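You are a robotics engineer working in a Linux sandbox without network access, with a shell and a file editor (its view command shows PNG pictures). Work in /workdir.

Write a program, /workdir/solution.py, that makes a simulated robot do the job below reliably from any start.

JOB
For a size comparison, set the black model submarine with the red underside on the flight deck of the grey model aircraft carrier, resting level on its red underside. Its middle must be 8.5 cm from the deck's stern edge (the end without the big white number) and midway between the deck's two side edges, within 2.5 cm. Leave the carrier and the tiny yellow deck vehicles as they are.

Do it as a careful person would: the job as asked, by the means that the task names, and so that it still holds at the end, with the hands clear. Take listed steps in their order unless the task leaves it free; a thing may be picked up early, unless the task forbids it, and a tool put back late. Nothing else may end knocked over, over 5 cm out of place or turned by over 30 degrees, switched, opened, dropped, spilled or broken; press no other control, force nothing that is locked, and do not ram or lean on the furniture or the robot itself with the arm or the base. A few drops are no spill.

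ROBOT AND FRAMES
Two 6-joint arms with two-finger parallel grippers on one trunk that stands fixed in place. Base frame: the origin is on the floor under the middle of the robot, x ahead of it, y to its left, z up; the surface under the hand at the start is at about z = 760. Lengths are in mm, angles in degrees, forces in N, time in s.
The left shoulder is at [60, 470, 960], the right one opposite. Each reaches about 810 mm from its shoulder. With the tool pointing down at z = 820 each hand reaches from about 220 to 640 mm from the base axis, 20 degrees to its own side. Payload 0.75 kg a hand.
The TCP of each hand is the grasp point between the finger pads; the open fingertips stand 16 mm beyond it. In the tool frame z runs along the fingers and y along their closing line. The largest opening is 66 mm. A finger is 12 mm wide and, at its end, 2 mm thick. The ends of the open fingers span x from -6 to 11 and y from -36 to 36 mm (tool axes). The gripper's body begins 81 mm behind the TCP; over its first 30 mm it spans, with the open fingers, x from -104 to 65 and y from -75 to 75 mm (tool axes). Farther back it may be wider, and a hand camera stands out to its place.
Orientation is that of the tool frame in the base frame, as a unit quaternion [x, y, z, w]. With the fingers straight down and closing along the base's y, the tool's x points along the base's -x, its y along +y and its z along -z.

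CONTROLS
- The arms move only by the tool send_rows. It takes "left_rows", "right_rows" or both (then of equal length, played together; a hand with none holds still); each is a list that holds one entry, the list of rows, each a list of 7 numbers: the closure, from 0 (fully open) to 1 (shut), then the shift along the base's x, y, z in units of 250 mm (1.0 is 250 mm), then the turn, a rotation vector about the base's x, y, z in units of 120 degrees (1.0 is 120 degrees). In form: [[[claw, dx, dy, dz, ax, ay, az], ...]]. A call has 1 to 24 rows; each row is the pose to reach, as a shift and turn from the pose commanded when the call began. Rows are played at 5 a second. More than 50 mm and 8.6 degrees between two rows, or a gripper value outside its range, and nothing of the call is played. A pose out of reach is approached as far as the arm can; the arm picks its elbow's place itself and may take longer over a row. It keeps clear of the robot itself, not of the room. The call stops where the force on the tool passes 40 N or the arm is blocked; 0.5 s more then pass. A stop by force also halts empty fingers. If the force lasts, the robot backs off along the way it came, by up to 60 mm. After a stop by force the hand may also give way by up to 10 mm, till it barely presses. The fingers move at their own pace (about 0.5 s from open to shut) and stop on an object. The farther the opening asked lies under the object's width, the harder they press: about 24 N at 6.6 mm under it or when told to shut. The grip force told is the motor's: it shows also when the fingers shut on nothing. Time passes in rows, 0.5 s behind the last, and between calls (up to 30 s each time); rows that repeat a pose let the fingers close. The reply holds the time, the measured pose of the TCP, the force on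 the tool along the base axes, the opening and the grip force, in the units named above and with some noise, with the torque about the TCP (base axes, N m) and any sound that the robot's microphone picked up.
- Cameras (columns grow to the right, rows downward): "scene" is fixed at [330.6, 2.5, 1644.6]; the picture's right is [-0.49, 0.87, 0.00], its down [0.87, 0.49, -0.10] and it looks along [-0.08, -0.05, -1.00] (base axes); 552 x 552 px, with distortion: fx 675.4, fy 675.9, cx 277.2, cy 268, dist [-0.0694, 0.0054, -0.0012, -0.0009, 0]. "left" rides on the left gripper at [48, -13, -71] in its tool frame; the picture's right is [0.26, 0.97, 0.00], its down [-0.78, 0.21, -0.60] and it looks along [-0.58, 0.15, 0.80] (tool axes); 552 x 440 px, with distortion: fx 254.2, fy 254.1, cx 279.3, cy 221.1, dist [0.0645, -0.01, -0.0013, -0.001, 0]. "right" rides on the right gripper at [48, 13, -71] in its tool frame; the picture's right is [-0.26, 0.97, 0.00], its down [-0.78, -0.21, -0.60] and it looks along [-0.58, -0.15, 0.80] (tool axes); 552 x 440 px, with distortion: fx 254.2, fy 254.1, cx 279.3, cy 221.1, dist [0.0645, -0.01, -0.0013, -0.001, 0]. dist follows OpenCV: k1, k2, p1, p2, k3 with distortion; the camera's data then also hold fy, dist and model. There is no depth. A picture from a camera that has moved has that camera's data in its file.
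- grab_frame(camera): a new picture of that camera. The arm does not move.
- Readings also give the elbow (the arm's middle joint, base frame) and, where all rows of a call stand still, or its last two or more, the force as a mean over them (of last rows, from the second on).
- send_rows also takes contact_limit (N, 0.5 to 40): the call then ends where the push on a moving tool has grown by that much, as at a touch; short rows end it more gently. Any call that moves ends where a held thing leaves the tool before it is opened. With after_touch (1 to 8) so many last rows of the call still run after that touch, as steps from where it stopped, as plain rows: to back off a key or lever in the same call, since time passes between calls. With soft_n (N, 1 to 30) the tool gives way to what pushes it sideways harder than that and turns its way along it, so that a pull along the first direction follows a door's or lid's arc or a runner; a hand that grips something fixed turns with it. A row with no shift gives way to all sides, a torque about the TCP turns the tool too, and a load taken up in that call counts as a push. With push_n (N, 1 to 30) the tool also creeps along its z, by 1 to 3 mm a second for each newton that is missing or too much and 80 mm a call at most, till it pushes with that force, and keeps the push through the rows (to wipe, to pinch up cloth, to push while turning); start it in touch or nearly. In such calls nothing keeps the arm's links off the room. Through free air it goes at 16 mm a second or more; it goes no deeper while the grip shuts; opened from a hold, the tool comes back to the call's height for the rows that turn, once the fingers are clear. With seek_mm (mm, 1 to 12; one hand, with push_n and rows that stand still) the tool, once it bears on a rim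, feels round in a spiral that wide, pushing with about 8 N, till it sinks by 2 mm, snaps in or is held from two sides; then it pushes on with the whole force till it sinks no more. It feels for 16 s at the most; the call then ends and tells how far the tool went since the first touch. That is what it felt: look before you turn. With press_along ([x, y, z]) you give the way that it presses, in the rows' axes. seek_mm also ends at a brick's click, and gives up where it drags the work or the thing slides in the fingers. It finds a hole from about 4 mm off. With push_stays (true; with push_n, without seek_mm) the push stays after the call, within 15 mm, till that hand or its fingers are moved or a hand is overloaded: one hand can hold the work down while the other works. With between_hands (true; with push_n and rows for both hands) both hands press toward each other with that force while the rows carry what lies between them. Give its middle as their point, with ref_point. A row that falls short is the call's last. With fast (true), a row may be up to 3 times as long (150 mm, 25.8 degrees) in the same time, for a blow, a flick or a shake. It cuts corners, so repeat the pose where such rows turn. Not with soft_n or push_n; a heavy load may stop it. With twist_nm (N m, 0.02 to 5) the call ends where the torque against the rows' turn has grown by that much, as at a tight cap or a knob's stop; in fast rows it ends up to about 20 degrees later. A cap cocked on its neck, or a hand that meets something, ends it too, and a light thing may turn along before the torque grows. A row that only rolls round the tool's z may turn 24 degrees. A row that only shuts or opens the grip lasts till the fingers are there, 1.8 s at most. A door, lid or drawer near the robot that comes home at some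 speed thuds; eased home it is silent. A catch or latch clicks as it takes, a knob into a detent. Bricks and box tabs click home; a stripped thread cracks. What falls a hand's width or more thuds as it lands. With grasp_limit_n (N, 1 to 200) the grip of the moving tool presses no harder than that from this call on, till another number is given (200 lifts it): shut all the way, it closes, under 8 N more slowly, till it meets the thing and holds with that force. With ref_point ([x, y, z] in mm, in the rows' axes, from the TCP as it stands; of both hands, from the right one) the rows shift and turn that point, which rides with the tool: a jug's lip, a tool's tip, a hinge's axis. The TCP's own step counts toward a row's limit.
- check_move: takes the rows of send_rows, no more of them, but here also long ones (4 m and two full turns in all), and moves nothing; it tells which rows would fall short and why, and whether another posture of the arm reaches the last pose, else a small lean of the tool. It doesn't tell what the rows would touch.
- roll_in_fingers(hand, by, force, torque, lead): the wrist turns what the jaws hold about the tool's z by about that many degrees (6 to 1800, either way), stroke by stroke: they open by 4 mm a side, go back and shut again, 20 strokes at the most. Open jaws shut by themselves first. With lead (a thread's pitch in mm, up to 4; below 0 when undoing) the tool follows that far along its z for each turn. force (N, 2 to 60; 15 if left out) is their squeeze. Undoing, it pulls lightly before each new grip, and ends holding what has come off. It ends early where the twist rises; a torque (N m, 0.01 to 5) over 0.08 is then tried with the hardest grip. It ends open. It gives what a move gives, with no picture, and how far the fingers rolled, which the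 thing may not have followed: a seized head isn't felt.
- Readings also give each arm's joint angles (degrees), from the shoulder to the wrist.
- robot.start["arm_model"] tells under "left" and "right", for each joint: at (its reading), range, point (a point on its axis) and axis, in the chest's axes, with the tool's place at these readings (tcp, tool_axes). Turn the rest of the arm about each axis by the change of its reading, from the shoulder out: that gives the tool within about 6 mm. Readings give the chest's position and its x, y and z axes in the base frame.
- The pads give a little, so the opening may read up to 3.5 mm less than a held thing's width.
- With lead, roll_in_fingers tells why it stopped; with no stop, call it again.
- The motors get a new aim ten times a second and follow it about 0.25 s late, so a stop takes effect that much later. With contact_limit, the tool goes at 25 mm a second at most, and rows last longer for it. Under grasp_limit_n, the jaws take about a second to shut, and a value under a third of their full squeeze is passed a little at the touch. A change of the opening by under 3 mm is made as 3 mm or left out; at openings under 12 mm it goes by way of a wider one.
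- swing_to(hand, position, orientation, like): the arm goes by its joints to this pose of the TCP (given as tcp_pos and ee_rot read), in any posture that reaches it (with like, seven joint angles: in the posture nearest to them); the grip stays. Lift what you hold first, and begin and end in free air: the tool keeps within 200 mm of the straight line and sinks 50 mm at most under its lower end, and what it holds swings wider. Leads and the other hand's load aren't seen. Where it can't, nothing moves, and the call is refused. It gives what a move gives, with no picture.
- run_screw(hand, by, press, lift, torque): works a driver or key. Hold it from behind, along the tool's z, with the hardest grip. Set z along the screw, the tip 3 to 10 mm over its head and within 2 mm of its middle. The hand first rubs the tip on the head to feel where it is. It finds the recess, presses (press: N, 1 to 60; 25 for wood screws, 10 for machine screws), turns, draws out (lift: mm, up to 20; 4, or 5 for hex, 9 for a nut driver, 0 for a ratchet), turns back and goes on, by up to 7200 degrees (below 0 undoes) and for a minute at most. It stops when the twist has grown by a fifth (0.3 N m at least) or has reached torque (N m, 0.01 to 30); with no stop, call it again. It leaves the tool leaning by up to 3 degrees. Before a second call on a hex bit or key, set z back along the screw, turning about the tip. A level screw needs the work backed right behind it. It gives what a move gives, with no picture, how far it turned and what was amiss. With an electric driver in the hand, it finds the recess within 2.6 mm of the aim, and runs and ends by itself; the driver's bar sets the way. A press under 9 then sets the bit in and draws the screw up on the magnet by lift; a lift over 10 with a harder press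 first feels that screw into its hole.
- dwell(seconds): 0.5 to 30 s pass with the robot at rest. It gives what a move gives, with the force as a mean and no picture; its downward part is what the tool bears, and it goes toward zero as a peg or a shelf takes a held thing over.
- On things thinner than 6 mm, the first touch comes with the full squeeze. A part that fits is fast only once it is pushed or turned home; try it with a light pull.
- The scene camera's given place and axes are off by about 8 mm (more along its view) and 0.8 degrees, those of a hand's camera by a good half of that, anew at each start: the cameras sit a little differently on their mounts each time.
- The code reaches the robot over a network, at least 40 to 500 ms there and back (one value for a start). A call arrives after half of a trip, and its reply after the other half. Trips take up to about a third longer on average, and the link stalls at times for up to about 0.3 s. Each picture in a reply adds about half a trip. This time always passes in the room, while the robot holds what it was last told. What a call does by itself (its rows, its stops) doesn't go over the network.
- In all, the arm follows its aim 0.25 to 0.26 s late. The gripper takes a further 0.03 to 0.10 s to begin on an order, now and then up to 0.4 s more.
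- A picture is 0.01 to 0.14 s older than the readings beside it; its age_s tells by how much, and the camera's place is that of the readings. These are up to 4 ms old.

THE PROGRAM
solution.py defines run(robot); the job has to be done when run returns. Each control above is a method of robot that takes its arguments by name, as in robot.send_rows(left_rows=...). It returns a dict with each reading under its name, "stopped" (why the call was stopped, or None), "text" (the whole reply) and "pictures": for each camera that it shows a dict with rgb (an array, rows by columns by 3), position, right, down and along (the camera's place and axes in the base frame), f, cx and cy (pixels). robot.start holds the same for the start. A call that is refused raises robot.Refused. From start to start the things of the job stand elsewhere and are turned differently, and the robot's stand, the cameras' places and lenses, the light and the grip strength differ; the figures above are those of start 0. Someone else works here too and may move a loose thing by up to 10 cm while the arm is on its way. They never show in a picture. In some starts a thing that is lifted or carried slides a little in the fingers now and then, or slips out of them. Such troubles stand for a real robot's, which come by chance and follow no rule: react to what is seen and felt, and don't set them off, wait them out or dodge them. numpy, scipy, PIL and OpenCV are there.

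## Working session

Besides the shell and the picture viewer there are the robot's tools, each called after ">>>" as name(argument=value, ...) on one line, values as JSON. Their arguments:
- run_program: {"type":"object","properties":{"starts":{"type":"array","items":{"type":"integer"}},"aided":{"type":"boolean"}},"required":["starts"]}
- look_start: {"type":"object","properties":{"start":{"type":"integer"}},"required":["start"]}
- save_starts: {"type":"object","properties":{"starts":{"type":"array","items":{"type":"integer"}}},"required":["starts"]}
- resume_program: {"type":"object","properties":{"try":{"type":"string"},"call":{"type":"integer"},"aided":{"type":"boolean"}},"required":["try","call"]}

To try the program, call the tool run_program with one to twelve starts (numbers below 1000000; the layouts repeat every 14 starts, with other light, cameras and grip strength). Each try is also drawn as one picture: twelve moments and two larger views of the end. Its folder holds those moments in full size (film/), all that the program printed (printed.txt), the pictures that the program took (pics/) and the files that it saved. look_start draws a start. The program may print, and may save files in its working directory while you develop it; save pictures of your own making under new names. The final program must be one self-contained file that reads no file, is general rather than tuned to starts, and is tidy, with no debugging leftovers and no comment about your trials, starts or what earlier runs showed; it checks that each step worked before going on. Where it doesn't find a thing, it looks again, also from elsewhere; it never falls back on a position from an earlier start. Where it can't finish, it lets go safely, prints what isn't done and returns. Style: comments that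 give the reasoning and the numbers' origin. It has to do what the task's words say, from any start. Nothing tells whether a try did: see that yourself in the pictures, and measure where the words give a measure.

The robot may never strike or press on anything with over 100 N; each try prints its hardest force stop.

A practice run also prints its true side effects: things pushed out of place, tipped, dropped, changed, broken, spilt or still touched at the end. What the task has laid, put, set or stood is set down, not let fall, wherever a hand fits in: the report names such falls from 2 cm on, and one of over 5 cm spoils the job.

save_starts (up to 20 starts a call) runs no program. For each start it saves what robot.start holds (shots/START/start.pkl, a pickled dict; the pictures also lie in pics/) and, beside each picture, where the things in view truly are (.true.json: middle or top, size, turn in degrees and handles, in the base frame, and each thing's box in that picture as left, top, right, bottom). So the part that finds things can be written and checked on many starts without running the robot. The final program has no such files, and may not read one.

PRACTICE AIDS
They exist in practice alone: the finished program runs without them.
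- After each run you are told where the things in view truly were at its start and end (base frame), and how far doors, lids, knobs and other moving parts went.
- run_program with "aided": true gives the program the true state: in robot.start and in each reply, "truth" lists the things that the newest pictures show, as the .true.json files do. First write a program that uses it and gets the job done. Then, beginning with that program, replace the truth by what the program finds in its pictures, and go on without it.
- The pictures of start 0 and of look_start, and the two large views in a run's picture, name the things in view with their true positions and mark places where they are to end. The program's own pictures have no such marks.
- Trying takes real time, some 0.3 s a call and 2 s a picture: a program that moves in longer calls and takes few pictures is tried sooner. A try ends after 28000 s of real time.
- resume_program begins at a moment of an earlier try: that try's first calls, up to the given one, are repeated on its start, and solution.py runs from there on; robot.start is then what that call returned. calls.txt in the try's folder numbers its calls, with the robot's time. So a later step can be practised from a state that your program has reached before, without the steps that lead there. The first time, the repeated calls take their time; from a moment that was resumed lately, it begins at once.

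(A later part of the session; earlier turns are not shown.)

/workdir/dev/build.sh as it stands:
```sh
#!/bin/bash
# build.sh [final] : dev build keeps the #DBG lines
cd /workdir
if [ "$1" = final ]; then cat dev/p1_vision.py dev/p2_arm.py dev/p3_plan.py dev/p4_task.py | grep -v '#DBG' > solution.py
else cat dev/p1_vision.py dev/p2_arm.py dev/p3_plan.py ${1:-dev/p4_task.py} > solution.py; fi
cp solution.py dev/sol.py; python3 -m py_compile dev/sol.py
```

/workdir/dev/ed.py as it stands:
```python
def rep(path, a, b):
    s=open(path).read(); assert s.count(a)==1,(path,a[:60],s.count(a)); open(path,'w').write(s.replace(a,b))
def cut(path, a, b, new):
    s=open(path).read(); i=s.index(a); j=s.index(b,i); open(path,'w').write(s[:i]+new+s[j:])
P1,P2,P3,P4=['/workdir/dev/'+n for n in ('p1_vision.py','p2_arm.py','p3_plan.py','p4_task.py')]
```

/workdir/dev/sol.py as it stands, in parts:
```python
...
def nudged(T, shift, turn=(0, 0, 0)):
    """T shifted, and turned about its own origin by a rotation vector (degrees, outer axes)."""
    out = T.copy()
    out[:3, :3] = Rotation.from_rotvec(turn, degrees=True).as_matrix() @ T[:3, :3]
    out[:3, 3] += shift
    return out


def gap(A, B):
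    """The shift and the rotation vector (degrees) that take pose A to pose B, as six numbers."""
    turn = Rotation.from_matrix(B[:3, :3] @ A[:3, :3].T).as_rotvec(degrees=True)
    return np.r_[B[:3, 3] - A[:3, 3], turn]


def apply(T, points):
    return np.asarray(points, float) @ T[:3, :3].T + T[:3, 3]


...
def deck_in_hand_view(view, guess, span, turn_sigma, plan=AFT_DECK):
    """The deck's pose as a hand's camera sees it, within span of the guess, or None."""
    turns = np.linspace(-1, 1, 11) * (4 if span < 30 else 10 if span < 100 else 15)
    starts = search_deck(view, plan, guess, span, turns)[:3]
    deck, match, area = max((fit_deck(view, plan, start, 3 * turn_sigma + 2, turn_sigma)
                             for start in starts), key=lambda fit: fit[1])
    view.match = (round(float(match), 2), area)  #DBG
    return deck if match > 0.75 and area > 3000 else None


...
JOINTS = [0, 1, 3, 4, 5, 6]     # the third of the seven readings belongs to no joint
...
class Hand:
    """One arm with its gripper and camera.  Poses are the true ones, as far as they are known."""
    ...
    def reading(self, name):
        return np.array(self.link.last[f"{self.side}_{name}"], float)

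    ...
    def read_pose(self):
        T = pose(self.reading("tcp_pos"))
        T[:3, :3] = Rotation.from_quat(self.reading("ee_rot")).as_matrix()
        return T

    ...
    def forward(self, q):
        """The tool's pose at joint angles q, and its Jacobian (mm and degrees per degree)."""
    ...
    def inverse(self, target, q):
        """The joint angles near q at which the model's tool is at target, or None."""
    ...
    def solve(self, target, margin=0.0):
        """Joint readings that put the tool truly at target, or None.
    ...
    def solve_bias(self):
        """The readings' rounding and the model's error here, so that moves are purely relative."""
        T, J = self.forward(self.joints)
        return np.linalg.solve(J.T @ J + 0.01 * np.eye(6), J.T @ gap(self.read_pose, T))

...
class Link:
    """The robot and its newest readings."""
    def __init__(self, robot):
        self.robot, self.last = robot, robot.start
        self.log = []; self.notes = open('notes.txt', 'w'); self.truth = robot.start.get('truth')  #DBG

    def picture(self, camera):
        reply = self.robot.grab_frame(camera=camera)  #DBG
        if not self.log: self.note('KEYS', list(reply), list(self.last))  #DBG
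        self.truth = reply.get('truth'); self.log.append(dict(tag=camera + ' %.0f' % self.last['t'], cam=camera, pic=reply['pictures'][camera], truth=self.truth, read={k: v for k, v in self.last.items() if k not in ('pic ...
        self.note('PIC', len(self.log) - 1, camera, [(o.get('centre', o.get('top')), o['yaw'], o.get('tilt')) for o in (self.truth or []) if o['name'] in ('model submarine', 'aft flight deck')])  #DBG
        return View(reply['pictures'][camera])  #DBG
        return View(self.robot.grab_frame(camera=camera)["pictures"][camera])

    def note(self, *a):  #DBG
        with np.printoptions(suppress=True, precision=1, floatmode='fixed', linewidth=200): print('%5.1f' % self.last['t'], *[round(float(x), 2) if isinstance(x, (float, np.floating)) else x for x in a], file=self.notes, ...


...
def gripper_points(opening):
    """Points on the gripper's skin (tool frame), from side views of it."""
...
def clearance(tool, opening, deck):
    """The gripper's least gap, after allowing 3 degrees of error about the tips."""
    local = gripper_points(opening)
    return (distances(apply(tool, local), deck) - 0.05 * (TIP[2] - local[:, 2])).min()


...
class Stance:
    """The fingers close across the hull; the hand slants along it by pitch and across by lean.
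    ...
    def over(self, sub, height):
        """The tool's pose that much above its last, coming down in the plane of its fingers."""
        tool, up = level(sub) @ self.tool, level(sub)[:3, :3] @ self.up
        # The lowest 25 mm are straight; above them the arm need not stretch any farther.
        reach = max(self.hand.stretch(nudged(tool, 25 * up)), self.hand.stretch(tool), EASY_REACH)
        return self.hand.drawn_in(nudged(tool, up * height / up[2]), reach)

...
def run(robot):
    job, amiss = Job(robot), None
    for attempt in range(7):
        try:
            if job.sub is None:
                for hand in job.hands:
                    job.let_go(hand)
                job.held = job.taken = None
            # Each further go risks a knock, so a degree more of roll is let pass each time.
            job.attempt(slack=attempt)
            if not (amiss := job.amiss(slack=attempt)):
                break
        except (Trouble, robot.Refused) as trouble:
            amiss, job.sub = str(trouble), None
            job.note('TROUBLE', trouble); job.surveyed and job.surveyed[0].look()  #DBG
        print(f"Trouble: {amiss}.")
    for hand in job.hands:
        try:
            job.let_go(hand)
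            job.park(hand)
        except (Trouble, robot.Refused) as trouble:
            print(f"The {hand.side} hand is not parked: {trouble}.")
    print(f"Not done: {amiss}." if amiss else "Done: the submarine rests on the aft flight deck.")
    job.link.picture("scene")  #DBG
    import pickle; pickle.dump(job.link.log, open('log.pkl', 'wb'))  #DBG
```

View /workdir/dev/t.png

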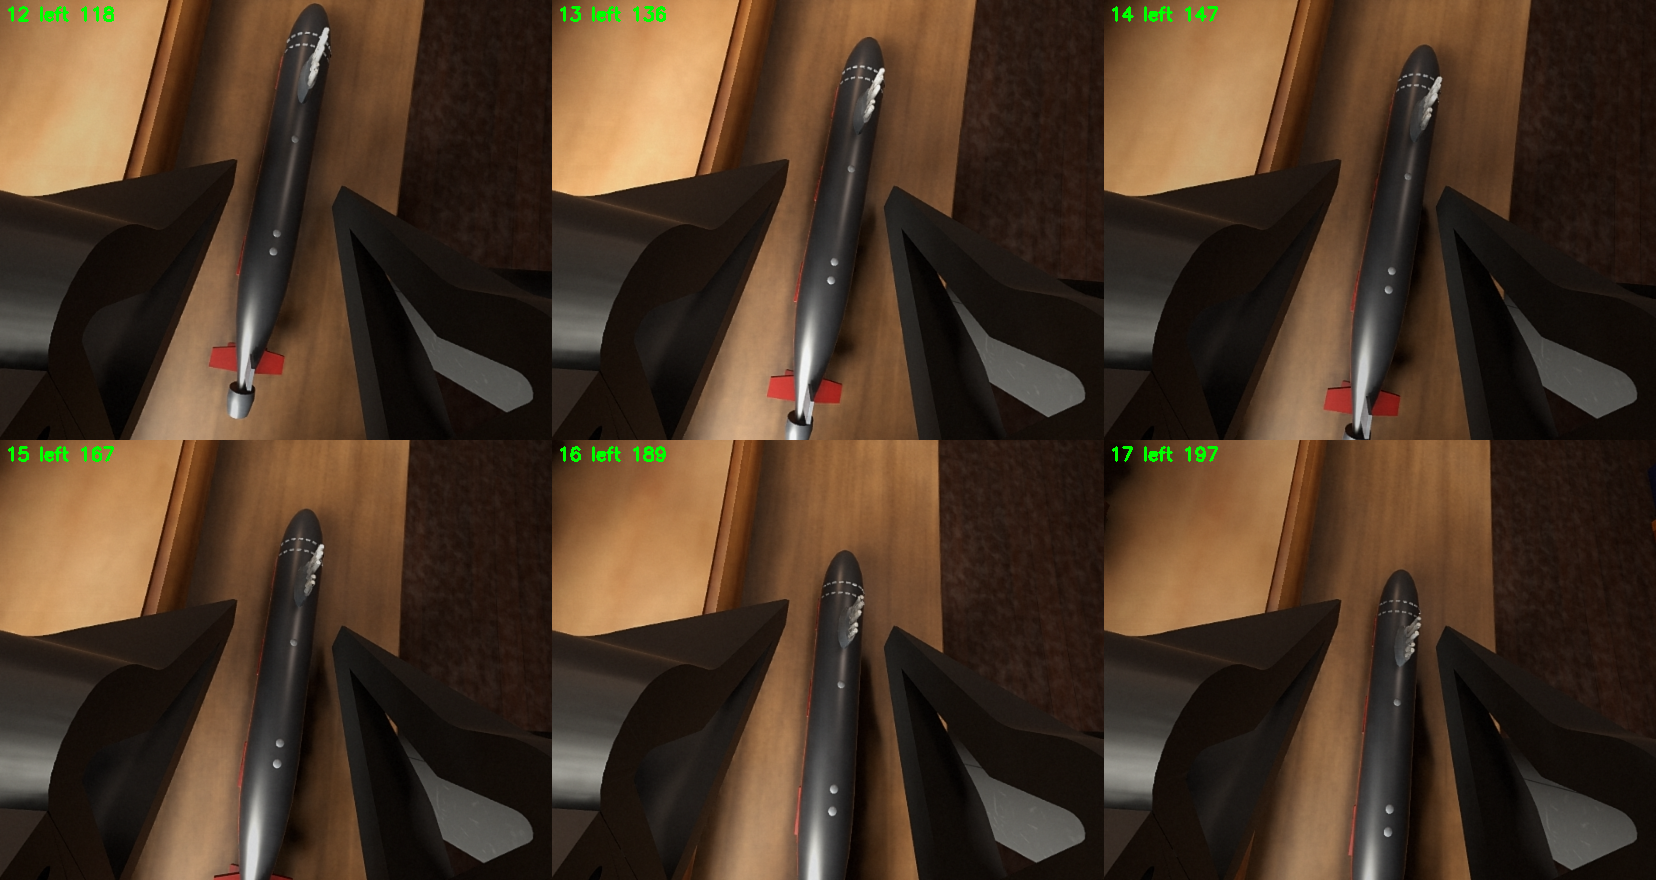

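View /workdir/runs/016_start41/film.png

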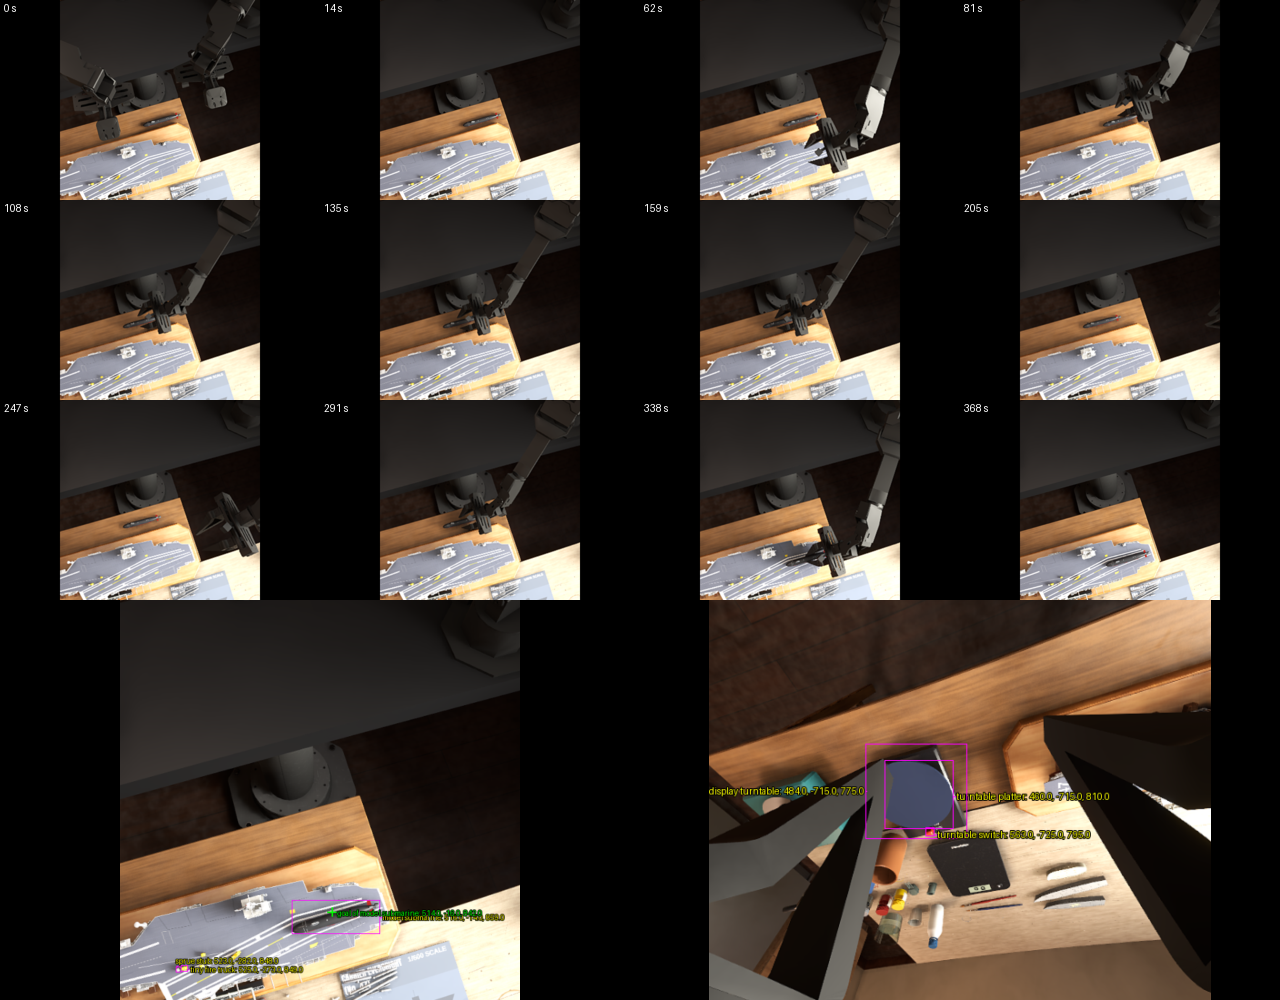

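```bash
cd /workdir; cat > dev/jl.py <<'E'
import sys,pickle;sys.path.insert(0,'/workdir/dev')
from sol import *
np.set_printoptions(suppress=True,precision=1,linewidth=200)
L=pickle.load(open(sys.argv[1],'rb'))
for i in range(int(sys.argv[2]),int(sys.argv[3])+1):
    e=L[i];c=e['cam']
    if c=='scene':continue
    r=e['read'];T=e['tool'];D=e['job']['deck']
    print(i,np.array(r[c+'_joint angles'])[JOINTS],T[:3,3],'F',np.array(r[c+'_contact_force']),'clear %.1f'%clearance(T,r[c+'_grip_width'],D),'tip %.1f'%(apply(T,gripper_points(r[c+'_grip_width']))[:,2].min()-760),r[c+'_grip_width'])
E
python3 dev/jl.py runs/016_start41/log.pkl 10 17; python3 dev/jl.py runs/016_start30/log.pkl 38 46; python3 dev/jl.py runs/016_start36/log.pkl 10 22
```

```text
10 [52.1 44.9 83.7 65.2 29.  92.6] [357.9 -56.3 801.6] F [-5.   8.1  6. ] clear 13.7 tip 27.5 40.0
11 [52.  47.  85.1 71.7 27.5 85.5] [355.  -52.4 778.8] F [ 3.2 -1.1  4. ] clear 2.2 tip 4.7 40.0
12 [52.  47.2 85.  71.2 27.4 86.2] [354.9 -51.5 776. ] F [-3.   5.  -0.3] clear 0.6 tip 1.8 40.0
13 [52.  48.4 82.6 71.3 28.3 86.9] [359.1 -60.2 778.6] F [-3.6  4.3 -0.4] clear -1.0 tip 4.5 40.0
14 [51.9 48.9 82.  72.6 28.3 85.5] [361.  -62.7 777.8] F [-5.8  6.7  2.8] clear -2.7 tip 3.9 40.0
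15 [51.9 50.7 79.8 76.3 30.4 81.7] [358.9 -72.9 777.3] F [-6.5  6.7  1.3] clear -3.9 tip 0.8 40.0
16 [51.8 52.9 75.3 75.7 33.8 81. ] [360.  -86.9 782.7] F [-9.  10.2  3.2] clear -10.0 tip 1.0 40.0
17 [51.8 53.5 74.4 78.5 33.6 79.6] [362.7 -92.4 784.9] F [-8.2  9.2  9.6] clear -9.7 tip -1.0 40.0
38 [43.5 37.9 91.3 66.2 34.6 83.4] [397.5   8.9 830. ] F [ 2.6 -1.8  5.1] clear 37.4 tip 56.0 40.0
39 [43.6 41.9 90.1 68.8 33.2 79.5] [399.9   7.6 799.8] F [-10.3  11.    5.3] clear 20.1 tip 25.7 40.0
40 [43.6 44.3 90.  72.6 32.5 75.1] [400.    7.9 781.7] F [-4.8  4.2  5.7] clear 7.9 tip 7.6 40.0
41 [43.5 45.  90.  74.  32.4 74. ] [399.6   7.8 776.1] F [ 5.5 -4.2 -1.2] clear 3.5 tip 2.1 40.0
42 [43.6 45.5 89.9 76.7 32.4 71.7] [399.6   4.8 774.9] F [-1.7  3.1  1.1] clear 1.8 tip 1.1 36.1
43 [43.7 46.1 89.9 81.2 32.6 70.3] [399.5   0.3 774.7] F [ 2.4 -0.7 -2.9] clear -3.8 tip 0.5 36.1
44 [43.9 46.7 90.  86.1 32.6 68.3] [400.7  -4.3 775. ] F [ 5.1 -2.5 -2.6] clear -8.3 tip -4.0 36.1
45 [44.  46.5 90.6 86.3 32.5 69.3] [397.5  -3.3 773.4] F [ 2.5 -1.3  0.5] clear -9.8 tip -5.6 17.4
10 [49.  35.9 88.5  0.1 62.9  1.2] [351.9 146.2 801.4] F [ 0.9 -2.   5. ] clear 19.1 tip 23.5 39.9
11 [48.8 38.1 89.2  0.1 59.9  1.1] [352.3 147.8 780.7] F [ 2.1 -2.7  5.1] clear 5.8 tip 2.8 39.9
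12 [48.8 38.5 89.7  0.2 59.4  1.1] [350.5 149.4 775.8] F [ 2.8 -4.3 -1.8] clear 0.9 tip -2.2 39.9
13 [48.8 38.3 90.3 -0.1 59.2  1.2] [349.7 152.3 774.7] F [  9.9 -10.5  -0.1] clear -0.1 tip -3.2 17.5
14 [48.8 38.3 90.4  0.  59.4  1.2] [348.4 152.5 774.9] F [ 4.6 -3.4 -1.6] clear 0.1 tip -3.0 39.9
15 [48.8 38.1 90.8  0.1 59.4  1.1] [346.2 154.4 774.7] F [ 8.8 -8.9  0.5] clear -0.1 tip -3.1 17.5
16 [49.  38.  91.   0.2 59.4  1.3] [344.4 153.4 774.7] F [ 3.5 -5.8 -2. ] clear -0.1 tip -3.1 40.3
17 [49.1 37.7 91.6 -0.3 59.3  1.5] [342.8 156.4 774.7] F [ 5.4 -3.   0.6] clear -0.2 tip -3.3 17.5
18 [49.2 37.7 91.7 -0.3 59.2  1.4] [342.8 156.  774.6] F [ 7.2 -8.1 -1.4] clear -0.3 tip -3.3 40.6
19 [49.8 37.4 92.4 -0.7 59.   1.9] [338.3 155.6 774.3] F [ 7.3 -8.8  0. ] clear -0.6 tip -3.6 17.5
20 [49.6 37.3 92.5 -1.  59.1  2.1] [340.  158.3 774.8] F [ 4.  -2.5 -2.1] clear -0.3 tip -3.4 39.9
21 [49.7 37.2 92.8 -0.4 59.1  2.1] [336.8 158.1 774.4] F [  6.9 -10.1   1.3] clear -0.5 tip -3.5 17.5
```

```bash
cd /workdir; cat > dev/x1.py <<'E'
import sys,pickle;sys.path.insert(0,'/workdir/dev')
from sol import *
import os;os.chdir('/tmp')
np.set_printoptions(suppress=True,precision=1,linewidth=200)
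L=pickle.load(open('/workdir/runs/016_start41/log.pkl','rb'))
class R:pass
r=R();r.start=pickle.load(open('/workdir/shots/13/start.pkl','rb'));link=Link(r);h=Hand(link,'left')
for i in (9,10,11,12,13):
    e=L[i];link.last=e['read'];h.offsets=e['offsets'];sub=e['job']['sub']
    st=Stance(h,0,45,-8,0,40,6.5)
    print(i,h.joints,'bias',h.solve_bias(),[h.solve(st.over(sub,z)) for z in (55,25,5,0)], gap(h.pose,st.over(sub,0)))
print(h.pivots, h.axes, h.home_pose, apply(h.home_pose,(0,0,-200)))
E
python3 dev/x1.py
```

```text
9 [52.1 40.7 85.2 61.8 30.1 96.7] bias [ 0.1  0.   0.  -0.  -0.1  0.1] [array([52.1, 41.2, 84.2, 60.6, 30.3, 98.1]), array([52.1, 44.8, 84.1, 66. , 28.7, 91.8]), array([52.1, 47.3, 83.7, 69.7, 27.8, 87.7]), array([52.1, 47.9, 83.6, 70.6, 27.6, 86.7])] [  2.2  -2.3 -55.5   0.2  -0.    0.2]
10 [52.1 44.9 83.7 65.2 29.  92.6] bias [ 0.   0.1  0.   0.2 -0.  -0.2] [array([52. , 41.1, 84.3, 60.7, 30.4, 97.8]), array([52. , 44.7, 84.2, 66.1, 28.8, 91.6]), array([52. , 47.2, 83.9, 69.8, 27.9, 87.4]), array([52. , 47.9, 83.7, 70.7, 27.7, 86.4])] [ -0.2   1.1 -25.4  -0.3  -0.1   0.1]
11 [52.  47.  85.1 71.7 27.5 85.5] bias [-0.   0.   0.   0.1 -0.1 -0.1] [array([52. , 41. , 84.4, 60.8, 30.3, 97.9]), array([52. , 44.6, 84.4, 66.2, 28.7, 91.6]), array([52. , 47.1, 84. , 69.8, 27.8, 87.4]), array([52. , 47.8, 83.9, 70.7, 27.6, 86.4])] [ 2.4 -2.6 -2.2  0.1 -0.1 -0. ]
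12 [52.  47.2 85.  71.2 27.4 86.2] bias [-0.1  0.  -0.1  0.1  0.1 -0.2] [array([52. , 41. , 84.5, 60.8, 30.2, 97.9]), array([52. , 44.6, 84.5, 66.3, 28.6, 91.6]), array([52. , 47.1, 84.1, 69.9, 27.7, 87.4]), array([52. , 47.7, 84. , 70.9, 27.6, 86.4])] [ 2.5 -3.4  0.5 -0.4 -0.4 -0.3]
13 [52.  48.4 82.6 71.3 28.3 86.9] bias [ 0.  -0.   0.1  0.1 -0.1 -0.1] [array([52.1, 41. , 84.6, 60.9, 30.1, 97.9]), array([52.1, 44.5, 84.5, 66.3, 28.5, 91.6]), array([52.1, 47.1, 84.2, 70. , 27.6, 87.4]), array([52.1, 47.7, 84. , 70.9, 27.5, 86.4])] [-2.   5.2 -2.1  0.9 -0.8 -0.1]
[[  60.1  470.1  911.9]
 [  60.1  470.1  959.9]
 [ 156.9  382.6 1236.5]
 [ 303.8  249.9 1208. ]
 [ 377.3  183.6 1193.7]
 [ 376.2  184.5 1088.9]] [[ 0.   0.  -1. ]
 [ 0.7  0.7  0. ]
 [ 0.7  0.7  0. ]
 [-0.7  0.7  0.1]
 [ 0.7  0.7  0. ]
 [ 0.  -0.   1. ]] [[ -1.    0.   -0.  375.3]
 [  0.    1.    0.  185.4]
 [  0.    0.   -1.  994. ]
 [  0.    0.    0.    1. ]] [ 377.1  183.5 1194. ]
```

```bash
cd /workdir/dev; cat > e13.py <<'E'
from ed import *
rep(P2,"""        self.log = []; self.notes""","""        self.calls = [('start', {}, {k: v for k, v in robot.start.items() if k not in ('pictures', 'text', 'truth')})]  #DBG
        class Spy:  #DBG
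            def __getattr__(_, name):  #DBG
                f = getattr(robot, name)  #DBG
                if name not in ('send_rows', 'dwell'): return f  #DBG
                def call(**kw):  #DBG
                    r = f(**kw); self.calls.append((name, kw, {k: v for k, v in r.items() if k not in ('pictures', 'text', 'truth')}, [h.aim for h in self.job.hands])); return r  #DBG
                return call  #DBG
        self.robot = Spy()  #DBG
        self.log = []; self.notes""")
rep(P2,"""        if not self.log: self.note('KEYS', list(reply), list(self.last))  #DBG
""","")
rep(P4,"pickle.dump(job.link.log, open('log.pkl', 'wb'))","pickle.dump(job.link.log, open('log.pkl', 'wb')); pickle.dump(job.link.calls, open('calls.pkl', 'wb'))")
rep(P1,"return deck if match > 0.75 and area > 3000 else None","return deck if match > 0.65 and area > 3000 else None")
E
python3 e13.py; ./build.sh
```

```text
(no output)
```

>>> run_program(starts=[41,36,33], aided=true)

```text
start 41: the program ran to its end; ended at 176 s after 88 calls; force stops 0; side effects: none; picture: runs/017_start41/film.png
truly, at the start (base frame, mm): model submarine middle [370.0, 9.0, 777.0], turned 90.0 degrees; aft flight deck top [512.0, -15.0, 842.0], turned 90.0 degrees; model aircraft carrier middle [514.0, -204.0, 856.0], turned 90.0 degrees; tiny crash crane middle [527.0, -188.0, 852.0], turned 90.0 degrees; tiny tow tractor middle [511.0, -238.0, 847.0], turned 90.0 degrees; tiny tow tractor middle [528.0, -244.0, 847.0], turned 90.0 degrees; sprue stub middle [530.0, -252.0, 844.0], turned 90.0 degrees; tiny fire truck middle [524.0, -272.0, 849.0], turned 90.0 degrees; sprue stub middle [522.0, -282.0, 848.0], turned 90.0 degrees; wooden display base middle [499.0,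 -219.0, 775.0], turned 90.0 degrees; ship nameplate middle [584.0, -207.0, 786.0], turned 90.0 degrees; tiny wide-winged bomber middle [602.0, -220.0, 788.0], turned 90.0 degrees; dark runner with a middle pin middle [613.0, -195.0, 765.0], turned 90.0 degrees; plain light sprue rod middle [621.0, 59.0, 764.0], turned 90.0 degrees; short dark pinned offcut middle [613.0, -25.0, 764.0], turned 90.0 degrees; sprue stub middle [636.0, -127.0, 762.0], turned 90.0 degrees
truly, at the end (base frame, mm): model submarine middle [513.0, -12.0, 859.0], turned 99.0 degrees; aft flight deck top [512.0, -15.0, 842.0], turned 90.0 degrees; turntable platter middle [460.0, -715.0, 810.0], turned to -0.0 degrees (shut 0.0, open 360.0); display turntable middle [484.0, -715.0, 775.0], turned 90.0 degrees; turntable switch middle [563.0, -725.0, 795.0], slid to 0.0 (shut 0.0, open 10.0); sprue stub middle [522.0, -282.0, 848.0], turned 90.0 degrees; tiny fire truck middle [524.0, -272.0, 849.0], turned 90.0 degrees
truly, parts that move: dial turns from 0 (shut) to 355 (open) degrees: 0 at the start, 0 to 0 on the way, 0 at the end; booklet cover turns from 0 (shut) to 180 (open) degrees: -0 at the start, -0 to -0 on the way, -0 at the end; turntable platter turns from 0 (shut) to 360 (open) degrees: -0 at the start, -0 to -0 on the way, -0 at the end; turntable switch slides from 0 (shut) to 10 (open) mm: 0 at the start, 0 to 0 on the way, 0 at the end
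Done: the submarine rests on the aft flight deck.

start 36: the program ran to its end; ended at 158 s after 80 calls; force stops 0; side effects: none; picture: runs/017_start36/film.png
truly, at the start (base frame, mm): model submarine middle [304.0, 178.0, 777.0], turned 135.0 degrees; aft flight deck top [337.0, 387.0, 842.0], turned 135.0 degrees; plain light sprue rod middle [362.0, 516.0, 764.0], turned 135.0 degrees; light runner with three pins middle [380.0, 514.0, 765.0], turned 135.0 degrees; thick dark runner with an end pin middle [394.0, 482.0, 765.0], turned 135.0 degrees; long light runner with a short branch middle [404.0, 504.0, 765.0], turned 135.0 degrees; dark T-shaped runner middle [413.0, 477.0, 765.0], turned 135.0 degrees; very thin light sprue rod middle [410.0, 489.0, 764.0], turned 135.0 degrees; thin dark sprue rod middle [401.0, 523.0, 764.0], turned 138.0 degrees; short dark pinned offcut middle [416.0, 451.0, 764.0], turned 135.0 degrees; stubby thick light offcut middle [405.0, 529.0, 765.0], turned 135.0 degrees; long light runner with a long branch middle [417.0, 507.0, 765.0], turned 135.0 degrees; short light pinned offcut middle [424.0, 494.0, 764.0], turned 135.0 degrees; thin dark sprue rod middle [420.0, 511.0, 764.0], turned 135.0 degrees; short thin dark sprue rod middle [445.0, 478.0, 764.0], turned 135.0 degrees; booklet cover middle [401.0, 570.0, 763.0], turned to -0.0 degrees (shut 0.0, open 180.0)
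truly, at the end (base frame, mm): model submarine middle [349.0, 387.0, 859.0], turned 135.0 degrees; aft flight deck top [337.0, 387.0, 842.0], turned 135.0 degrees; plain light sprue rod middle [362.0, 516.0, 764.0], turned 135.0 degrees; light runner with three pins middle [380.0, 514.0, 765.0], turned 135.0 degrees; booklet cover middle [401.0, 570.0, 763.0], turned to -0.0 degrees (shut 0.0, open 180.0); stubby thick light offcut middle [405.0, 529.0, 765.0], turned 135.0 degrees; thin dark sprue rod middle [401.0, 523.0, 764.0], turned 138.0 degrees; instruction booklet middle [401.0, 570.0, 761.0], turned 134.0 degrees; long light runner with a short branch middle [404.0, 504.0, 765.0], turned 135.0 degrees; thick dark runner with an end pin middle [394.0, 482.0, 765.0], turned 135.0 degrees; long light runner with a long branch middle [417.0, 507.0, 765.0], turned 135.0 degrees; thin dark sprue rod middle [420.0, 511.0, 764.0], turned 135.0 degrees; very thin light sprue rod middle [410.0, 489.0, 764.0], turned 135.0 degrees; dark T-shaped runner middle [413.0, 477.0, 765.0], turned 135.0 degrees; short light pinned offcut middle [424.0, 494.0, 764.0], turned 135.0 degrees; short dark pinned offcut middle [416.0, 451.0, 764.0], turned 135.0 degrees
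truly, parts that move: booklet cover turns from 0 (shut) to 180 (open) degrees: -0 at the start, -0 to -0 on the way, -0 at the end
Done: the submarine rests on the aft flight deck.

start 33: the program ran to its end; ended at 178 s after 83 calls; force stops 0; side effects: none; picture: runs/017_start33/film.png
truly, at the start (base frame, mm): model submarine middle [387.0, -15.0, 777.0], turned 90.0 degrees; aft flight deck top [562.0, -15.0, 842.0], turned 90.0 degrees; model aircraft carrier middle [564.0, -204.0, 856.0], turned 90.0 degrees; tiny tow tractor middle [561.0, -238.0, 847.0], turned 90.0 degrees; tiny crash crane middle [577.0, -188.0, 852.0], turned 90.0 degrees; tiny fire truck middle [574.0, -272.0, 849.0], turned 90.0 degrees; wooden display base middle [549.0, -219.0, 775.0], turned 90.0 degrees
truly, at the end (base frame, mm): model submarine middle [561.0, -12.0, 859.0], turned 109.0 degrees; aft flight deck top [562.0, -15.0, 842.0], turned 90.0 degrees; turntable platter middle [510.0, -715.0, 810.0], turned to -0.0 degrees (shut 0.0, open 360.0); display turntable middle [534.0, -715.0, 775.0], turned 90.0 degrees
truly, parts that move: dial turns from 0 (shut) to 355 (open) degrees: 0 at the start, 0 to 0 on the way, 0 at the end; turntable platter turns from 0 (shut) to 360 (open) degrees: -0 at the start, -0 to -0 on the way, -0 at the end; booklet cover turns from 0 (shut) to 180 (open) degrees: -0 at the start, -0 to -0 on the way, -0 at the end
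Done: the submarine rests on the aft flight deck.
```

```bash
cd /workdir; python3 dev/brief.py runs/017_* | cut -c1-200; cat > dev/x2.py <<'E'
import sys,pickle;sys.path.insert(0,'/workdir/dev')
from sol import *
import os;os.chdir('/tmp')
np.set_printoptions(suppress=True,precision=2,linewidth=220,floatmode='fixed',sign=' ')
C=pickle.load(open('/workdir/'+sys.argv[1]+'/calls.pkl','rb'))
class R:pass
r=R();r.start=dict(C[0][2]);r.start['pictures']=pickle.load(open('/workdir/shots/13/start.pkl','rb'))['pictures'];link=Link(r);h=Hand(link,'left')
cmd=h.read_pose;q0=h.joints
for i,(name,kw,rd,aims) in enumerate(C[1:],1):
    link.last=rd
    if 'left_rows' in kw:
        row=np.array(kw['left_rows'][0][-1]);cmd=nudged(cmd,row[1:4]*250,row[4:]*120)
    elif name!='dwell': continue
    qa=h.inverse(h.read_pose,h.joints);qc=h.inverse(cmd,h.joints)
    if qc is None: print(i,'none');continue
    J=h.forward(h.joints)[1]
    F=h.reading('contact_force');M=h.reading('moment')
    tau=-(J[:3].T@F*57.3/1000+J[3:].T@M)
    print('%3d %5.1f %s'%(i,rd['t'],name[:1]),'dq',qa-q0,'lead',qc-qa,'tau',tau,'%.0f'%h.opening)
    q0=qa
E
python3 dev/x2.py runs/017_start41
```

```text
== runs/017_start33 Done: the submarine rests on the aft flight deck.
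  14.1 PLAN left turn 0 pitch 45 along -20 lean 0 open 40 depth 6.5 -> 0 [0.4 -177.0 -73.0] 20.0   P0 387 -15 777 y90 t0 | 562 -15 842 y90
  65.2 PLAN left turn 0 pitch 45 along -20 lean 0 open 40 depth 6.5 -> 0 [0.4 -177.0 -73.0] 20.0 
  105.0 push 0.04 height -1.19 misses -0.47 -0.84 -0.56 0.1
  110.3 GRIP wanted 0 got 0.55 in tool [12.2 0.2 19.8] jump [-0.4 -0.7 0.1] 
    130.6 held 0.75 3 17.4 [564.3 -17.6 878.9] [-69.7 -5.3 0.6] moved [-0.1 -0.1 -1.3 3.0 1.9 -0.2] P15 567 -15 888 y110 t6 | 562 -15 842 y90
  152.1 released, tips 1.98   P18 564 -13 868 y110 t1 | 562 -15 842 y90
  160.6 result [-2.0 -3.4 0.3] 0.83   P20 561 -12 859 y109 t1 | 562 -15 842 y90
== runs/017_start36 Done: the submarine rests on the aft flight deck.
  10.2 PLAN left turn 180 pitch 10 along 4 lean 0 open 40 depth 6.5 -> 0 [123.7 -174.5 -73.0] 0.0   P0 304 178 777 y135 t0 | 337 387 842 y135
  53.5 PLAN left turn 180 pitch 10 along 4 lean 0 open 40 depth 6.5 -> 0 [123.7 -174.5 -73.0] 0.0 
  91.9 push 0.48 height -0.51 misses 0.48 0.46 0.34
  96.8 GRIP wanted 0 got -0.0 in tool [-1.8 0.4 10.6] jump [0.9 -0.5 0.2]   P10 304 179 777 y132 t3 | 337 387 842 y135
  96.8 carrier (0.8, 39231) [-3.1 2.2 0.0 0.0 0.0 -0.2]   P11 304 179 777 y132 t3
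    101.9 held 0.92 3 17.2 [299.3 180.6 779.4] [-48.9 -7.9 2.3] moved [-0.8 0.7 -7.9 8.1 4.5 -0.2] P12 304 178 790 y131 t9
  140.9 released, tips 13.77   P18 341 389 868 y135 t2 | 337 387 842 y135
  148.8 result [9.6 5.4 -0.9] 1.76   P20 349 387 859 y135 t1 | 337 387 842 y135
== runs/017_start41 Done: the submarine rests on the aft flight deck.
  13.5 PLAN left turn 0 pitch 40 along -8 lean 5 open 28 depth 6.5 -> 0 [-20.0 -145.3 -73.0] 10.0   P0 370 9 777 y90 t0 | 512 -15 842 y90
  66.0 PLAN left turn 0 pitch 40 along 4 lean 5 open 28 depth 6.5 -> 0 [-20.0 -145.3 -73.0] 10.0 
  112.8 push -0.74 height -2.13 misses 3.93 1.76 2.21 2.1 0.63 0.29
  116.6 GRIP wanted 5 got 2.81 in tool [-4.0 -0.0 4.0] jump [-0.6 0.8 -0.2]   P10 369 9 778 y90 t3 | 512 -15 842 y90
  152.1 released, tips 3.55   P18 514 -12 867 y100 t1 | 512 -15 842 y90
  160.2 result [-1.7 -0.9 -0.3] 1.43   P20 513 -12 859 y99 t0 | 512 -15 842 y90
  1   4.6 s dq [-55.14 -25.96  16.26   0.66   9.55 -55.18] lead [ 0.15 -1.52  1.57 -0.66 -0.86  0.33] tau [-0.12  0.16  4.14 -0.02  2.95 -0.04] 66
  2   6.8 s dq [-17.57  -8.77   5.64   0.23   2.84 -17.40] lead [ 0.40 -1.14  1.40 -0.86 -0.97  0.40] tau [-0.04  0.01  3.89  0.07  2.81 -0.02] 66
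  5  42.7 s dq [-0.29 -0.40  0.25  0.21  0.24 -0.15] lead [ 0.68 -0.74  1.15 -1.08 -1.21  0.56] tau [-0.17  0.01  0.75 -0.04  0.45 -0.02] 40
  6  47.3 s dq [ 24.48  19.39 -15.50  14.99 -18.44  56.21] lead [ 0.33  0.30 -0.02 -0.03 -0.42  0.13] tau [-0.64 -1.14 -5.13  0.59 -3.44  0.07] 40
  7  51.9 s dq [ 25.95  20.24 -17.63  13.89 -17.68  60.63] lead [-0.31  0.09  0.33  2.08 -0.72 -1.60] tau [-1.40 -1.72 -5.40  0.77 -3.86  0.10] 40
  8  53.8 s dq [ 6.30  5.10 -4.68  3.29 -4.10 15.58] lead [-0.30 -0.01  0.67  2.82 -1.10 -2.45] tau [-1.44 -1.02 -5.00  0.70 -3.90  0.10] 40
  9  55.2 s dq [-0.62 -1.74  1.72  3.02 -1.21 -2.46] lead [-0.61 -2.15  1.17  2.63 -0.30 -2.52] tau [ 0.85 -1.16  1.84 -0.05  2.07  0.01] 40
 10  56.3 d dq [-0.02 -0.03 -0.01 -0.01  0.05  0.01] lead [-0.59 -2.12  1.18  2.64 -0.35 -2.53] tau [ 0.92 -1.37  1.33  0.12  1.82  0.06] 40
 11  60.4 s dq [ 1.95 11.89 -6.41  1.03 -1.28  3.86] lead [-0.30  0.02  0.41  2.66 -0.34 -2.10] tau [-0.45  0.05 -1.81  0.44 -1.78  0.14] 40
 12  61.5 d dq [ 0.01  0.02 -0.01 -0.00 -0.01  0.00] lead [-0.31  0.01  0.42  2.66 -0.33 -2.11] tau [-0.03  0.89 -1.32  0.36 -1.66  0.12] 40
 13  64.9 s dq [ 1.41 10.47 -7.94 -1.12  2.01  2.83] lead [-0.33  0.21 -0.01  2.13 -0.11 -2.12] tau [-2.65 -2.02 -5.80  0.42 -4.38 -0.06] 40
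 14  66.0 d dq [ 0.02  0.03 -0.07 -0.03  0.03  0.05] lead [-0.35  0.19  0.06  2.16 -0.14 -2.16] tau [-2.12 -2.06 -5.45  0.52 -3.99 -0.02] 40
 15  73.9 s dq [ 0.17 -3.60 -1.99 -2.22  4.86  4.06] lead [-0.29 -2.41  0.40  2.07 -0.60 -1.96] tau [-0.44 -5.27 -3.55  0.73 -0.73 -0.00] 40
 16  75.5 s dq [ 0.00 -0.17 -0.24  0.05 -0.14 -0.29] lead [-0.29 -2.24  0.64  2.01 -0.46 -1.67] tau [ 2.56  0.17  5.20 -0.22  4.85  0.03] 28
 17  79.3 s dq [ 11.83 -23.64  37.56   0.69 -17.44   1.54] lead [-0.42 -1.80  0.79  3.03 -0.40 -3.17] tau [ 1.68 -0.24  4.76 -0.27  2.92  0.11] 28
 18  80.3 d dq [ 0.01 -0.04  0.06  0.01 -0.02 -0.00] lead [-0.43 -1.76  0.73  3.03 -0.38 -3.17] tau [ 1.53 -0.78  4.12 -0.17  2.68  0.15] 28
 19  83.7 s dq [ -0.83   8.06   6.16  11.52 -10.69 -14.72] lead [-0.62  0.77  0.45  4.05 -0.18 -4.49] tau [-0.00  2.57  2.28 -0.28  0.24  0.09] 28
 20  84.8 d dq [-0.04  0.05 -0.03  0.01  0.12 -0.10] lead [-0.57  0.72  0.48  4.03 -0.30 -4.38] tau [ 0.20  2.90  2.69 -0.31  0.41  0.10] 28
 21  87.4 s dq [ -0.60   6.72   1.08  11.91  -4.81 -13.37] lead [-0.58  0.92 -0.04  4.28  0.36 -4.47] tau [-0.47  2.36  1.38 -0.18 -0.33  0.08] 28
 22  88.5 d dq [-0.02  0.02  0.05  0.11 -0.02 -0.13] lead [-0.56  0.90 -0.09  4.17  0.38 -4.34] tau [-0.19  2.01  1.31 -0.12 -0.20  0.10] 28
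 23  91.3 s dq [-0.07  4.18 -0.77  6.08 -1.30 -6.47] lead [-0.55  0.86 -0.43  4.44  0.36 -4.81] tau [-0.90  1.28 -2.17  0.37 -1.57  0.09] 28
 24  92.4 d dq [ 0.03  0.01 -0.09 -0.32 -0.07  0.32] lead [-0.58  0.85 -0.33  4.76  0.43 -5.13] tau [-1.18  1.75 -1.69  0.27 -1.55  0.10] 28
 25  95.7 s dq [-0.47  2.81 -0.24  5.53 -0.98 -6.29] lead [-0.54  0.90 -0.57  4.42  0.50 -4.79] tau [-1.06  1.67 -2.07  0.33 -1.56  0.08] 28
 26  96.7 d dq [-0.01 -0.00  0.04  0.39 -0.10 -0.32] lead [-0.53  0.90 -0.61  4.03  0.60 -4.46] tau [-0.81  1.75 -1.68  0.35 -1.34  0.12] 28
 27  99.5 s dq [-0.10  0.29 -0.16  0.28  0.02 -0.38] lead [-0.45  0.91 -0.53  4.24  0.52 -4.63] tau [-0.94  1.24 -1.93  0.33 -1.34  0.08] 28
 28 100.7 s dq [-0.01  0.09 -0.11  0.17 -0.04 -0.19] lead [-0.44  0.97 -0.46  4.30  0.54 -4.71] tau [-0.66  1.95 -0.95  0.21 -1.15  0.10] 28
 29 101.9 s dq [-0.01  0.08 -0.00  0.47 -0.05 -0.57] lead [-0.44  1.04 -0.50  4.06  0.57 -4.39] tau [-0.28  2.72  0.41  0.01 -0.73  0.10] 28
 30 103.0 s dq [ 0.07  0.25  0.12  0.40 -0.23 -0.39] lead [-0.52  0.93 -0.66  3.89  0.77 -4.26] tau [-1.24  1.63 -2.05  0.28 -1.53  0.02] 28
 31 104.2 s dq [-0.09  0.07  0.02  0.74 -0.23 -0.89] lead [-0.52  0.02 -0.15  3.32  1.13 -3.60] tau [ 1.09  0.70  2.54 -0.22  0.72  0.10] 28
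 32 105.3 d dq [ 0.05 -0.05  0.08  0.02 -0.16  0.06] lead [-0.57  0.07 -0.23  3.30  1.28 -3.65] tau [ 0.97  0.84  2.45 -0.25  0.54  0.09] 28
 33 108.1 s dq [-0.02  0.01 -0.01 -0.47  0.63  0.57] lead [-0.56  0.06 -0.11  3.66  1.26 -4.16] tau [-0.01  0.73  1.08 -0.12  0.51  0.03] 24
 34 109.3 s dq [-0.11  0.01  0.03  0.64  0.16 -0.58] lead [-0.54 -0.04 -0.05  3.22  1.14 -3.65] tau [-0.06  0.61  2.28 -0.29  0.82  0.06] 28
 35 110.5 s dq [-0.03  0.01  0.08  0.60  0.07 -0.67] lead [-0.51 -0.04 -0.12  2.84  1.47 -3.10] tau [ 0.51  0.33  2.38 -0.26  1.05  0.07] 24
 36 111.7 s dq [-0.08  0.05 -0.03 -0.33  0.58  0.61] lead [-0.52 -0.09  0.01  3.70  1.06 -3.87] tau [ 0.40  1.01  2.51 -0.29  0.91  0.09] 28
 37 112.8 s dq [ 0.02 -0.04  0.13  0.37 -0.06 -0.03] lead [-0.54 -0.05 -0.12  3.24  1.09 -3.54] tau [ 0.69 -0.75  0.24 -0.11  0.51 -0.11] 24
 38 114.2 s dq [-0.02 -0.06  0.11 -0.31 -0.01  0.61] lead [-0.52  0.01 -0.23  3.56  1.10 -4.15] tau [-0.28  1.18  2.07 -0.19  0.27  0.15] 18
 39 115.5 s dq [-0.01  0.00  0.16  1.17  0.04 -1.57] lead [-0.51  0.00 -0.39  2.38  1.06 -2.58] tau [ 0.52  1.46  2.77 -0.30  0.52  0.13] 17
 40 116.6 d dq [ 0.01 -0.01  0.06  0.05 -0.05  0.02] lead [-0.52  0.01 -0.44  2.34  1.11 -2.60] tau [ 0.45  1.45  2.59 -0.30  0.47  0.10] 17
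 41 120.8 s dq [ 0.85 -2.96  0.51 -7.58 -0.78  8.49] lead [-0.33 -1.33 -0.07  3.68  0.77 -3.95] tau [ 1.55 -3.36  1.23 -0.14  1.33 -0.07] 17
 42 121.9 d dq [-0.00 -0.04  0.01 -0.13  0.04  0.05] lead [-0.33 -1.29 -0.07  3.81  0.73 -4.00] tau [ 1.19 -3.44  0.97 -0.12  1.18 -0.04] 17
 43 124.7 s dq [ 1.14  2.83 -6.57 -7.03  4.97 10.78] lead [-0.21  0.82 -0.65  3.81  0.86 -3.84] tau [-0.64  0.27 -3.79  0.52 -1.56 -0.05] 17
 44 125.8 d dq [ 0.01  0.03 -0.07  0.00  0.04 -0.05] lead [-0.22  0.79 -0.58  3.81  0.82 -3.79] tau [-1.45  0.18 -3.38  0.39 -1.61 -0.06] 17
 45 129.6 s dq [  0.21  -9.47  -3.22 -14.59   8.32  17.47] lead [-0.35 -1.79  0.01  3.69  0.01 -3.51] tau [ 0.22 -3.53 -1.62  0.53  0.24  0.11] 17
 46 130.7 d dq [-0.02 -0.05  0.06  0.29 -0.09 -0.17] lead [-0.33 -1.74 -0.05  3.41  0.10 -3.33] tau [ 0.53 -3.45 -1.39  0.52  0.40  0.09] 17
 47 135.0 s dq [-10.15  18.96 -34.56 -10.86  12.36  14.56] lead [-0.66  0.45 -0.71  2.58  0.06 -2.22] tau [-2.27 -2.47 -6.17  0.46 -4.45 -0.06] 17
 48 136.1 d dq [-0.01  0.03 -0.10 -0.03  0.06  0.03] lead [-0.64  0.42 -0.61  2.61  0.00 -2.25] tau [-2.48 -1.33 -5.06  0.24 -3.99 -0.04] 17
 49 139.3 s dq [-0.38  0.06  0.35  0.33 -0.27 -1.25] lead [-0.54 -1.91  0.95  2.75 -0.92 -2.78] tau [ 1.41  1.05  4.74 -0.35  3.62  0.09] 17
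 50 140.4 d dq [-0.05 -0.01  0.06  0.18  0.02 -0.15] lead [-0.49 -1.90  0.89  2.57 -0.94 -2.63] tau [ 1.54  0.37  3.96 -0.24  3.26  0.08] 17
 51 143.2 s dq [-0.01  0.60  2.25  1.36 -2.52 -2.48] lead [-0.16  0.17  0.65  2.41 -0.85 -2.37] tau [ 0.75  3.80  3.13 -0.37  0.99  0.05] 17
 52 144.3 d dq [ 0.06  0.00  0.08 -0.12 -0.17  0.15] lead [-0.22  0.16  0.58  2.53 -0.68 -2.52] tau [ 0.85  3.40  2.72 -0.29  0.84  0.05] 17
 53 146.2 s dq [-0.04  0.17  0.25  0.39 -0.25 -0.53] lead [-0.19  0.25  0.49  2.40 -0.76 -2.36] tau [ 0.94  3.27  2.80 -0.24  0.94  0.08] 17
 54 147.4 s dq [ 0.02  0.11  0.13  0.13 -0.20 -0.17] lead [-0.21  0.27  0.43  2.39 -0.71 -2.35] tau [ 0.78  3.78  3.12 -0.34  0.99  0.09] 17
 55 148.6 s dq [ 0.03  0.00  0.16  0.08 -0.15 -0.09] lead [-0.24  0.35  0.31  2.39 -0.66 -2.37] tau [ 0.29  3.69  3.05 -0.43  0.91  0.06] 17
 56 149.7 s dq [ 0.01  0.02 -0.24 -0.32  0.05  0.09] lead [-0.35 -0.70  0.20  2.79 -0.53 -2.53] tau [ 1.06  0.49  2.06 -0.03  1.41  0.08] 17
 57 152.1 s dq [-0.02  0.00  0.20  0.23 -0.39 -0.23] lead [-0.33 -0.70  0.00  2.55 -0.14 -2.30] tau [-0.26 -0.25 -0.07  0.14  0.17  0.10] 28
 58 153.2 d dq [ 0.01 -0.02  0.04  0.01 -0.02 -0.01] lead [-0.34 -0.68 -0.03  2.55 -0.12 -2.29] tau [-0.26 -0.05  0.09  0.11  0.21  0.09] 28
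 59 155.4 s dq [ 0.02 -0.90 -2.54 -2.26  2.61  2.88] lead [-0.32 -2.61  0.41  2.52 -0.34 -2.30] tau [ 1.60 -4.31 -1.78  0.65  0.55 -0.03] 28
 60 157.2 s dq [ 0.01 -0.02 -0.17 -0.01  0.14  0.28] lead [-0.33 -2.58  0.57  2.53 -0.48 -2.58] tau [ 0.70 -3.25 -0.63  0.31  0.98 -0.04] 46
 61 159.2 s dq [ 0.06 -3.52 -1.54 -1.41  5.23  3.70] lead [-0.39 -2.66  0.58  2.47 -0.66 -2.16] tau [ 0.03 -4.83 -3.25  0.60 -0.69 -0.05] 46
 62 160.2 d dq [ 0.00 -0.07 -0.02  0.04 -0.03 -0.08] lead [-0.39 -2.59  0.60  2.43 -0.63 -2.08] tau [ 0.33 -3.34 -0.40  0.20  1.21 -0.03] 46
 63 163.7 s dq [ 0.00 -4.06 -0.78 -1.81  4.12  3.18] lead [-0.40 -2.74  0.95  2.48 -0.86 -2.20] tau [ 0.19 -4.98 -2.81  0.56 -0.18 -0.05] 46
 64 168.3 s dq [-23.40 -22.05  16.58  -9.09  17.45 -57.27] lead [-0.60 -1.85  0.64  0.68  0.55 -1.44] tau [ 1.17  0.45  5.37 -0.55  4.66 -0.06] 46
 65 173.0 s dq [-24.02 -23.53  19.10 -12.38  17.93 -60.30] lead [ 0.20 -1.68  1.62 -1.02 -0.67 -0.18] tau [-0.18  0.50  4.70 -0.68  3.38 -0.04] 46
 66 176.2 s dq [-12.24 -13.81  12.40  -7.99   7.78 -32.81] lead [ 0.43 -1.50  1.97 -1.28 -1.25  0.29] tau [-0.35  0.17  3.99 -0.44  2.71 -0.02] 46
```

```bash
cd /workdir; cat > dev/x3.py <<'E'
import sys,pickle;sys.path.insert(0,'/workdir/dev')
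from sol import *
import os;os.chdir('/tmp')
np.set_printoptions(suppress=True,precision=2,linewidth=220,floatmode='fixed',sign=' ')
for run in sys.argv[2:]:
  C=pickle.load(open('/workdir/'+run+'/calls.pkl','rb'))
  class R:pass
  r=R();r.start=dict(C[0][2]);r.start['pictures']=pickle.load(open('/workdir/shots/13/start.pkl','rb'))['pictures'];link=Link(r);h=Hand(link,'left')
  cmd=h.read_pose;q0=h.joints;rows=[]
  print(run,'start',h.read_pose[:3,3],Rotation.from_matrix(h.read_pose[:3,:3]).as_quat())
  for i,(name,kw,rd,aims) in enumerate(C[1:],1):
    link.last=rd
    if 'left_rows' in kw:
        row=np.array(kw['left_rows'][0][-1]);cmd=nudged(cmd,row[1:4]*250,row[4:]*120)
    elif name!='dwell': continue
    qa=h.inverse(h.read_pose,h.joints)
    rows.append((i,rd['t'],name,qa,qa-q0,cmd,h.opening,h.read_pose));q0=qa
  def leads(x):
    out=[]
    for i,t,name,qa,dq,cmd,op,rp in rows:
        T=cmd.copy();T[:3,3]+=x[:3];T[:3,:3]=T[:3,:3]@Rotation.from_rotvec(x[3:6],degrees=True).as_matrix()
        out.append(np.linalg.solve(h.forward(qa)[1],gap(rp,T)))
    return np.array(out)
  dq=np.array([r_[4] for r_ in rows]);big=abs(dq)>1.5
  def res(x):
    return (leads(x)-x[6:12]*np.sign(dq)-x[12:18])[big]
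  x=least_squares(res,np.zeros(18),loss='soft_l1',f_scale=0.3).x
  print('off',x[:6],'play',x[6:12],'const',x[12:])
  l=leads(x);E=l-x[6:12]*np.sign(dq)-x[12:18]
  print('rms',[round(E[big[:,k],k].std(),2) for k in range(6)])
  if sys.argv[1]=='v':
    for r_,a in zip(rows,l): print('%3d %5.1f %s'%(r_[0],r_[1],r_[2][:1]),'dq',r_[4],'lead',a-x[12:],'%.0f'%r_[6],r_[3].round().astype(int))
E
python3 dev/x3.py n runs/017_start41 runs/017_start36 runs/017_start33
```

```text
runs/017_start41 start [ 328.60  132.50  988.10] [ 0.00  1.00  0.00 -0.00]
off [ 0.42 -1.85  8.53  1.01 -0.64  0.03] play [ 0.19  1.08  0.36  0.19  0.27  0.16] const [ 0.08 -1.36 -0.35  0.24 -0.17  0.12]
rms [np.float64(0.08), np.float64(0.41), np.float64(0.34), np.float64(0.21), np.float64(0.24), np.float64(0.35)]
runs/017_start36 start [  325.00   476.60  1007.20] [-0.00  1.00 -0.00 -0.00]
off [ 0.12 -1.46  3.97  0.22 -0.60 20.67] play [-0.01  0.82  0.47  0.01  0.22 -0.01] const [  0.17  -0.83  -0.44   0.13   0.31 -20.53]
rms [np.float64(0.11), np.float64(0.16), np.float64(0.21), np.float64(0.12), np.float64(0.24), np.float64(0.22)]
runs/017_start33 start [  323.60   144.50  1058.80] [ 0.00  1.00  0.00 -0.00]
off [ 0.45 -1.62  8.90  0.96 -0.63  1.14] play [ 0.05  1.19  0.22  0.00  0.07  0.04] const [ 0.22 -1.16 -0.87  0.07  0.12 -0.92]
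rms [np.float64(0.17), np.float64(0.52), np.float64(0.36), np.float64(0.33), np.float64(0.25), np.float64(0.35)]
```

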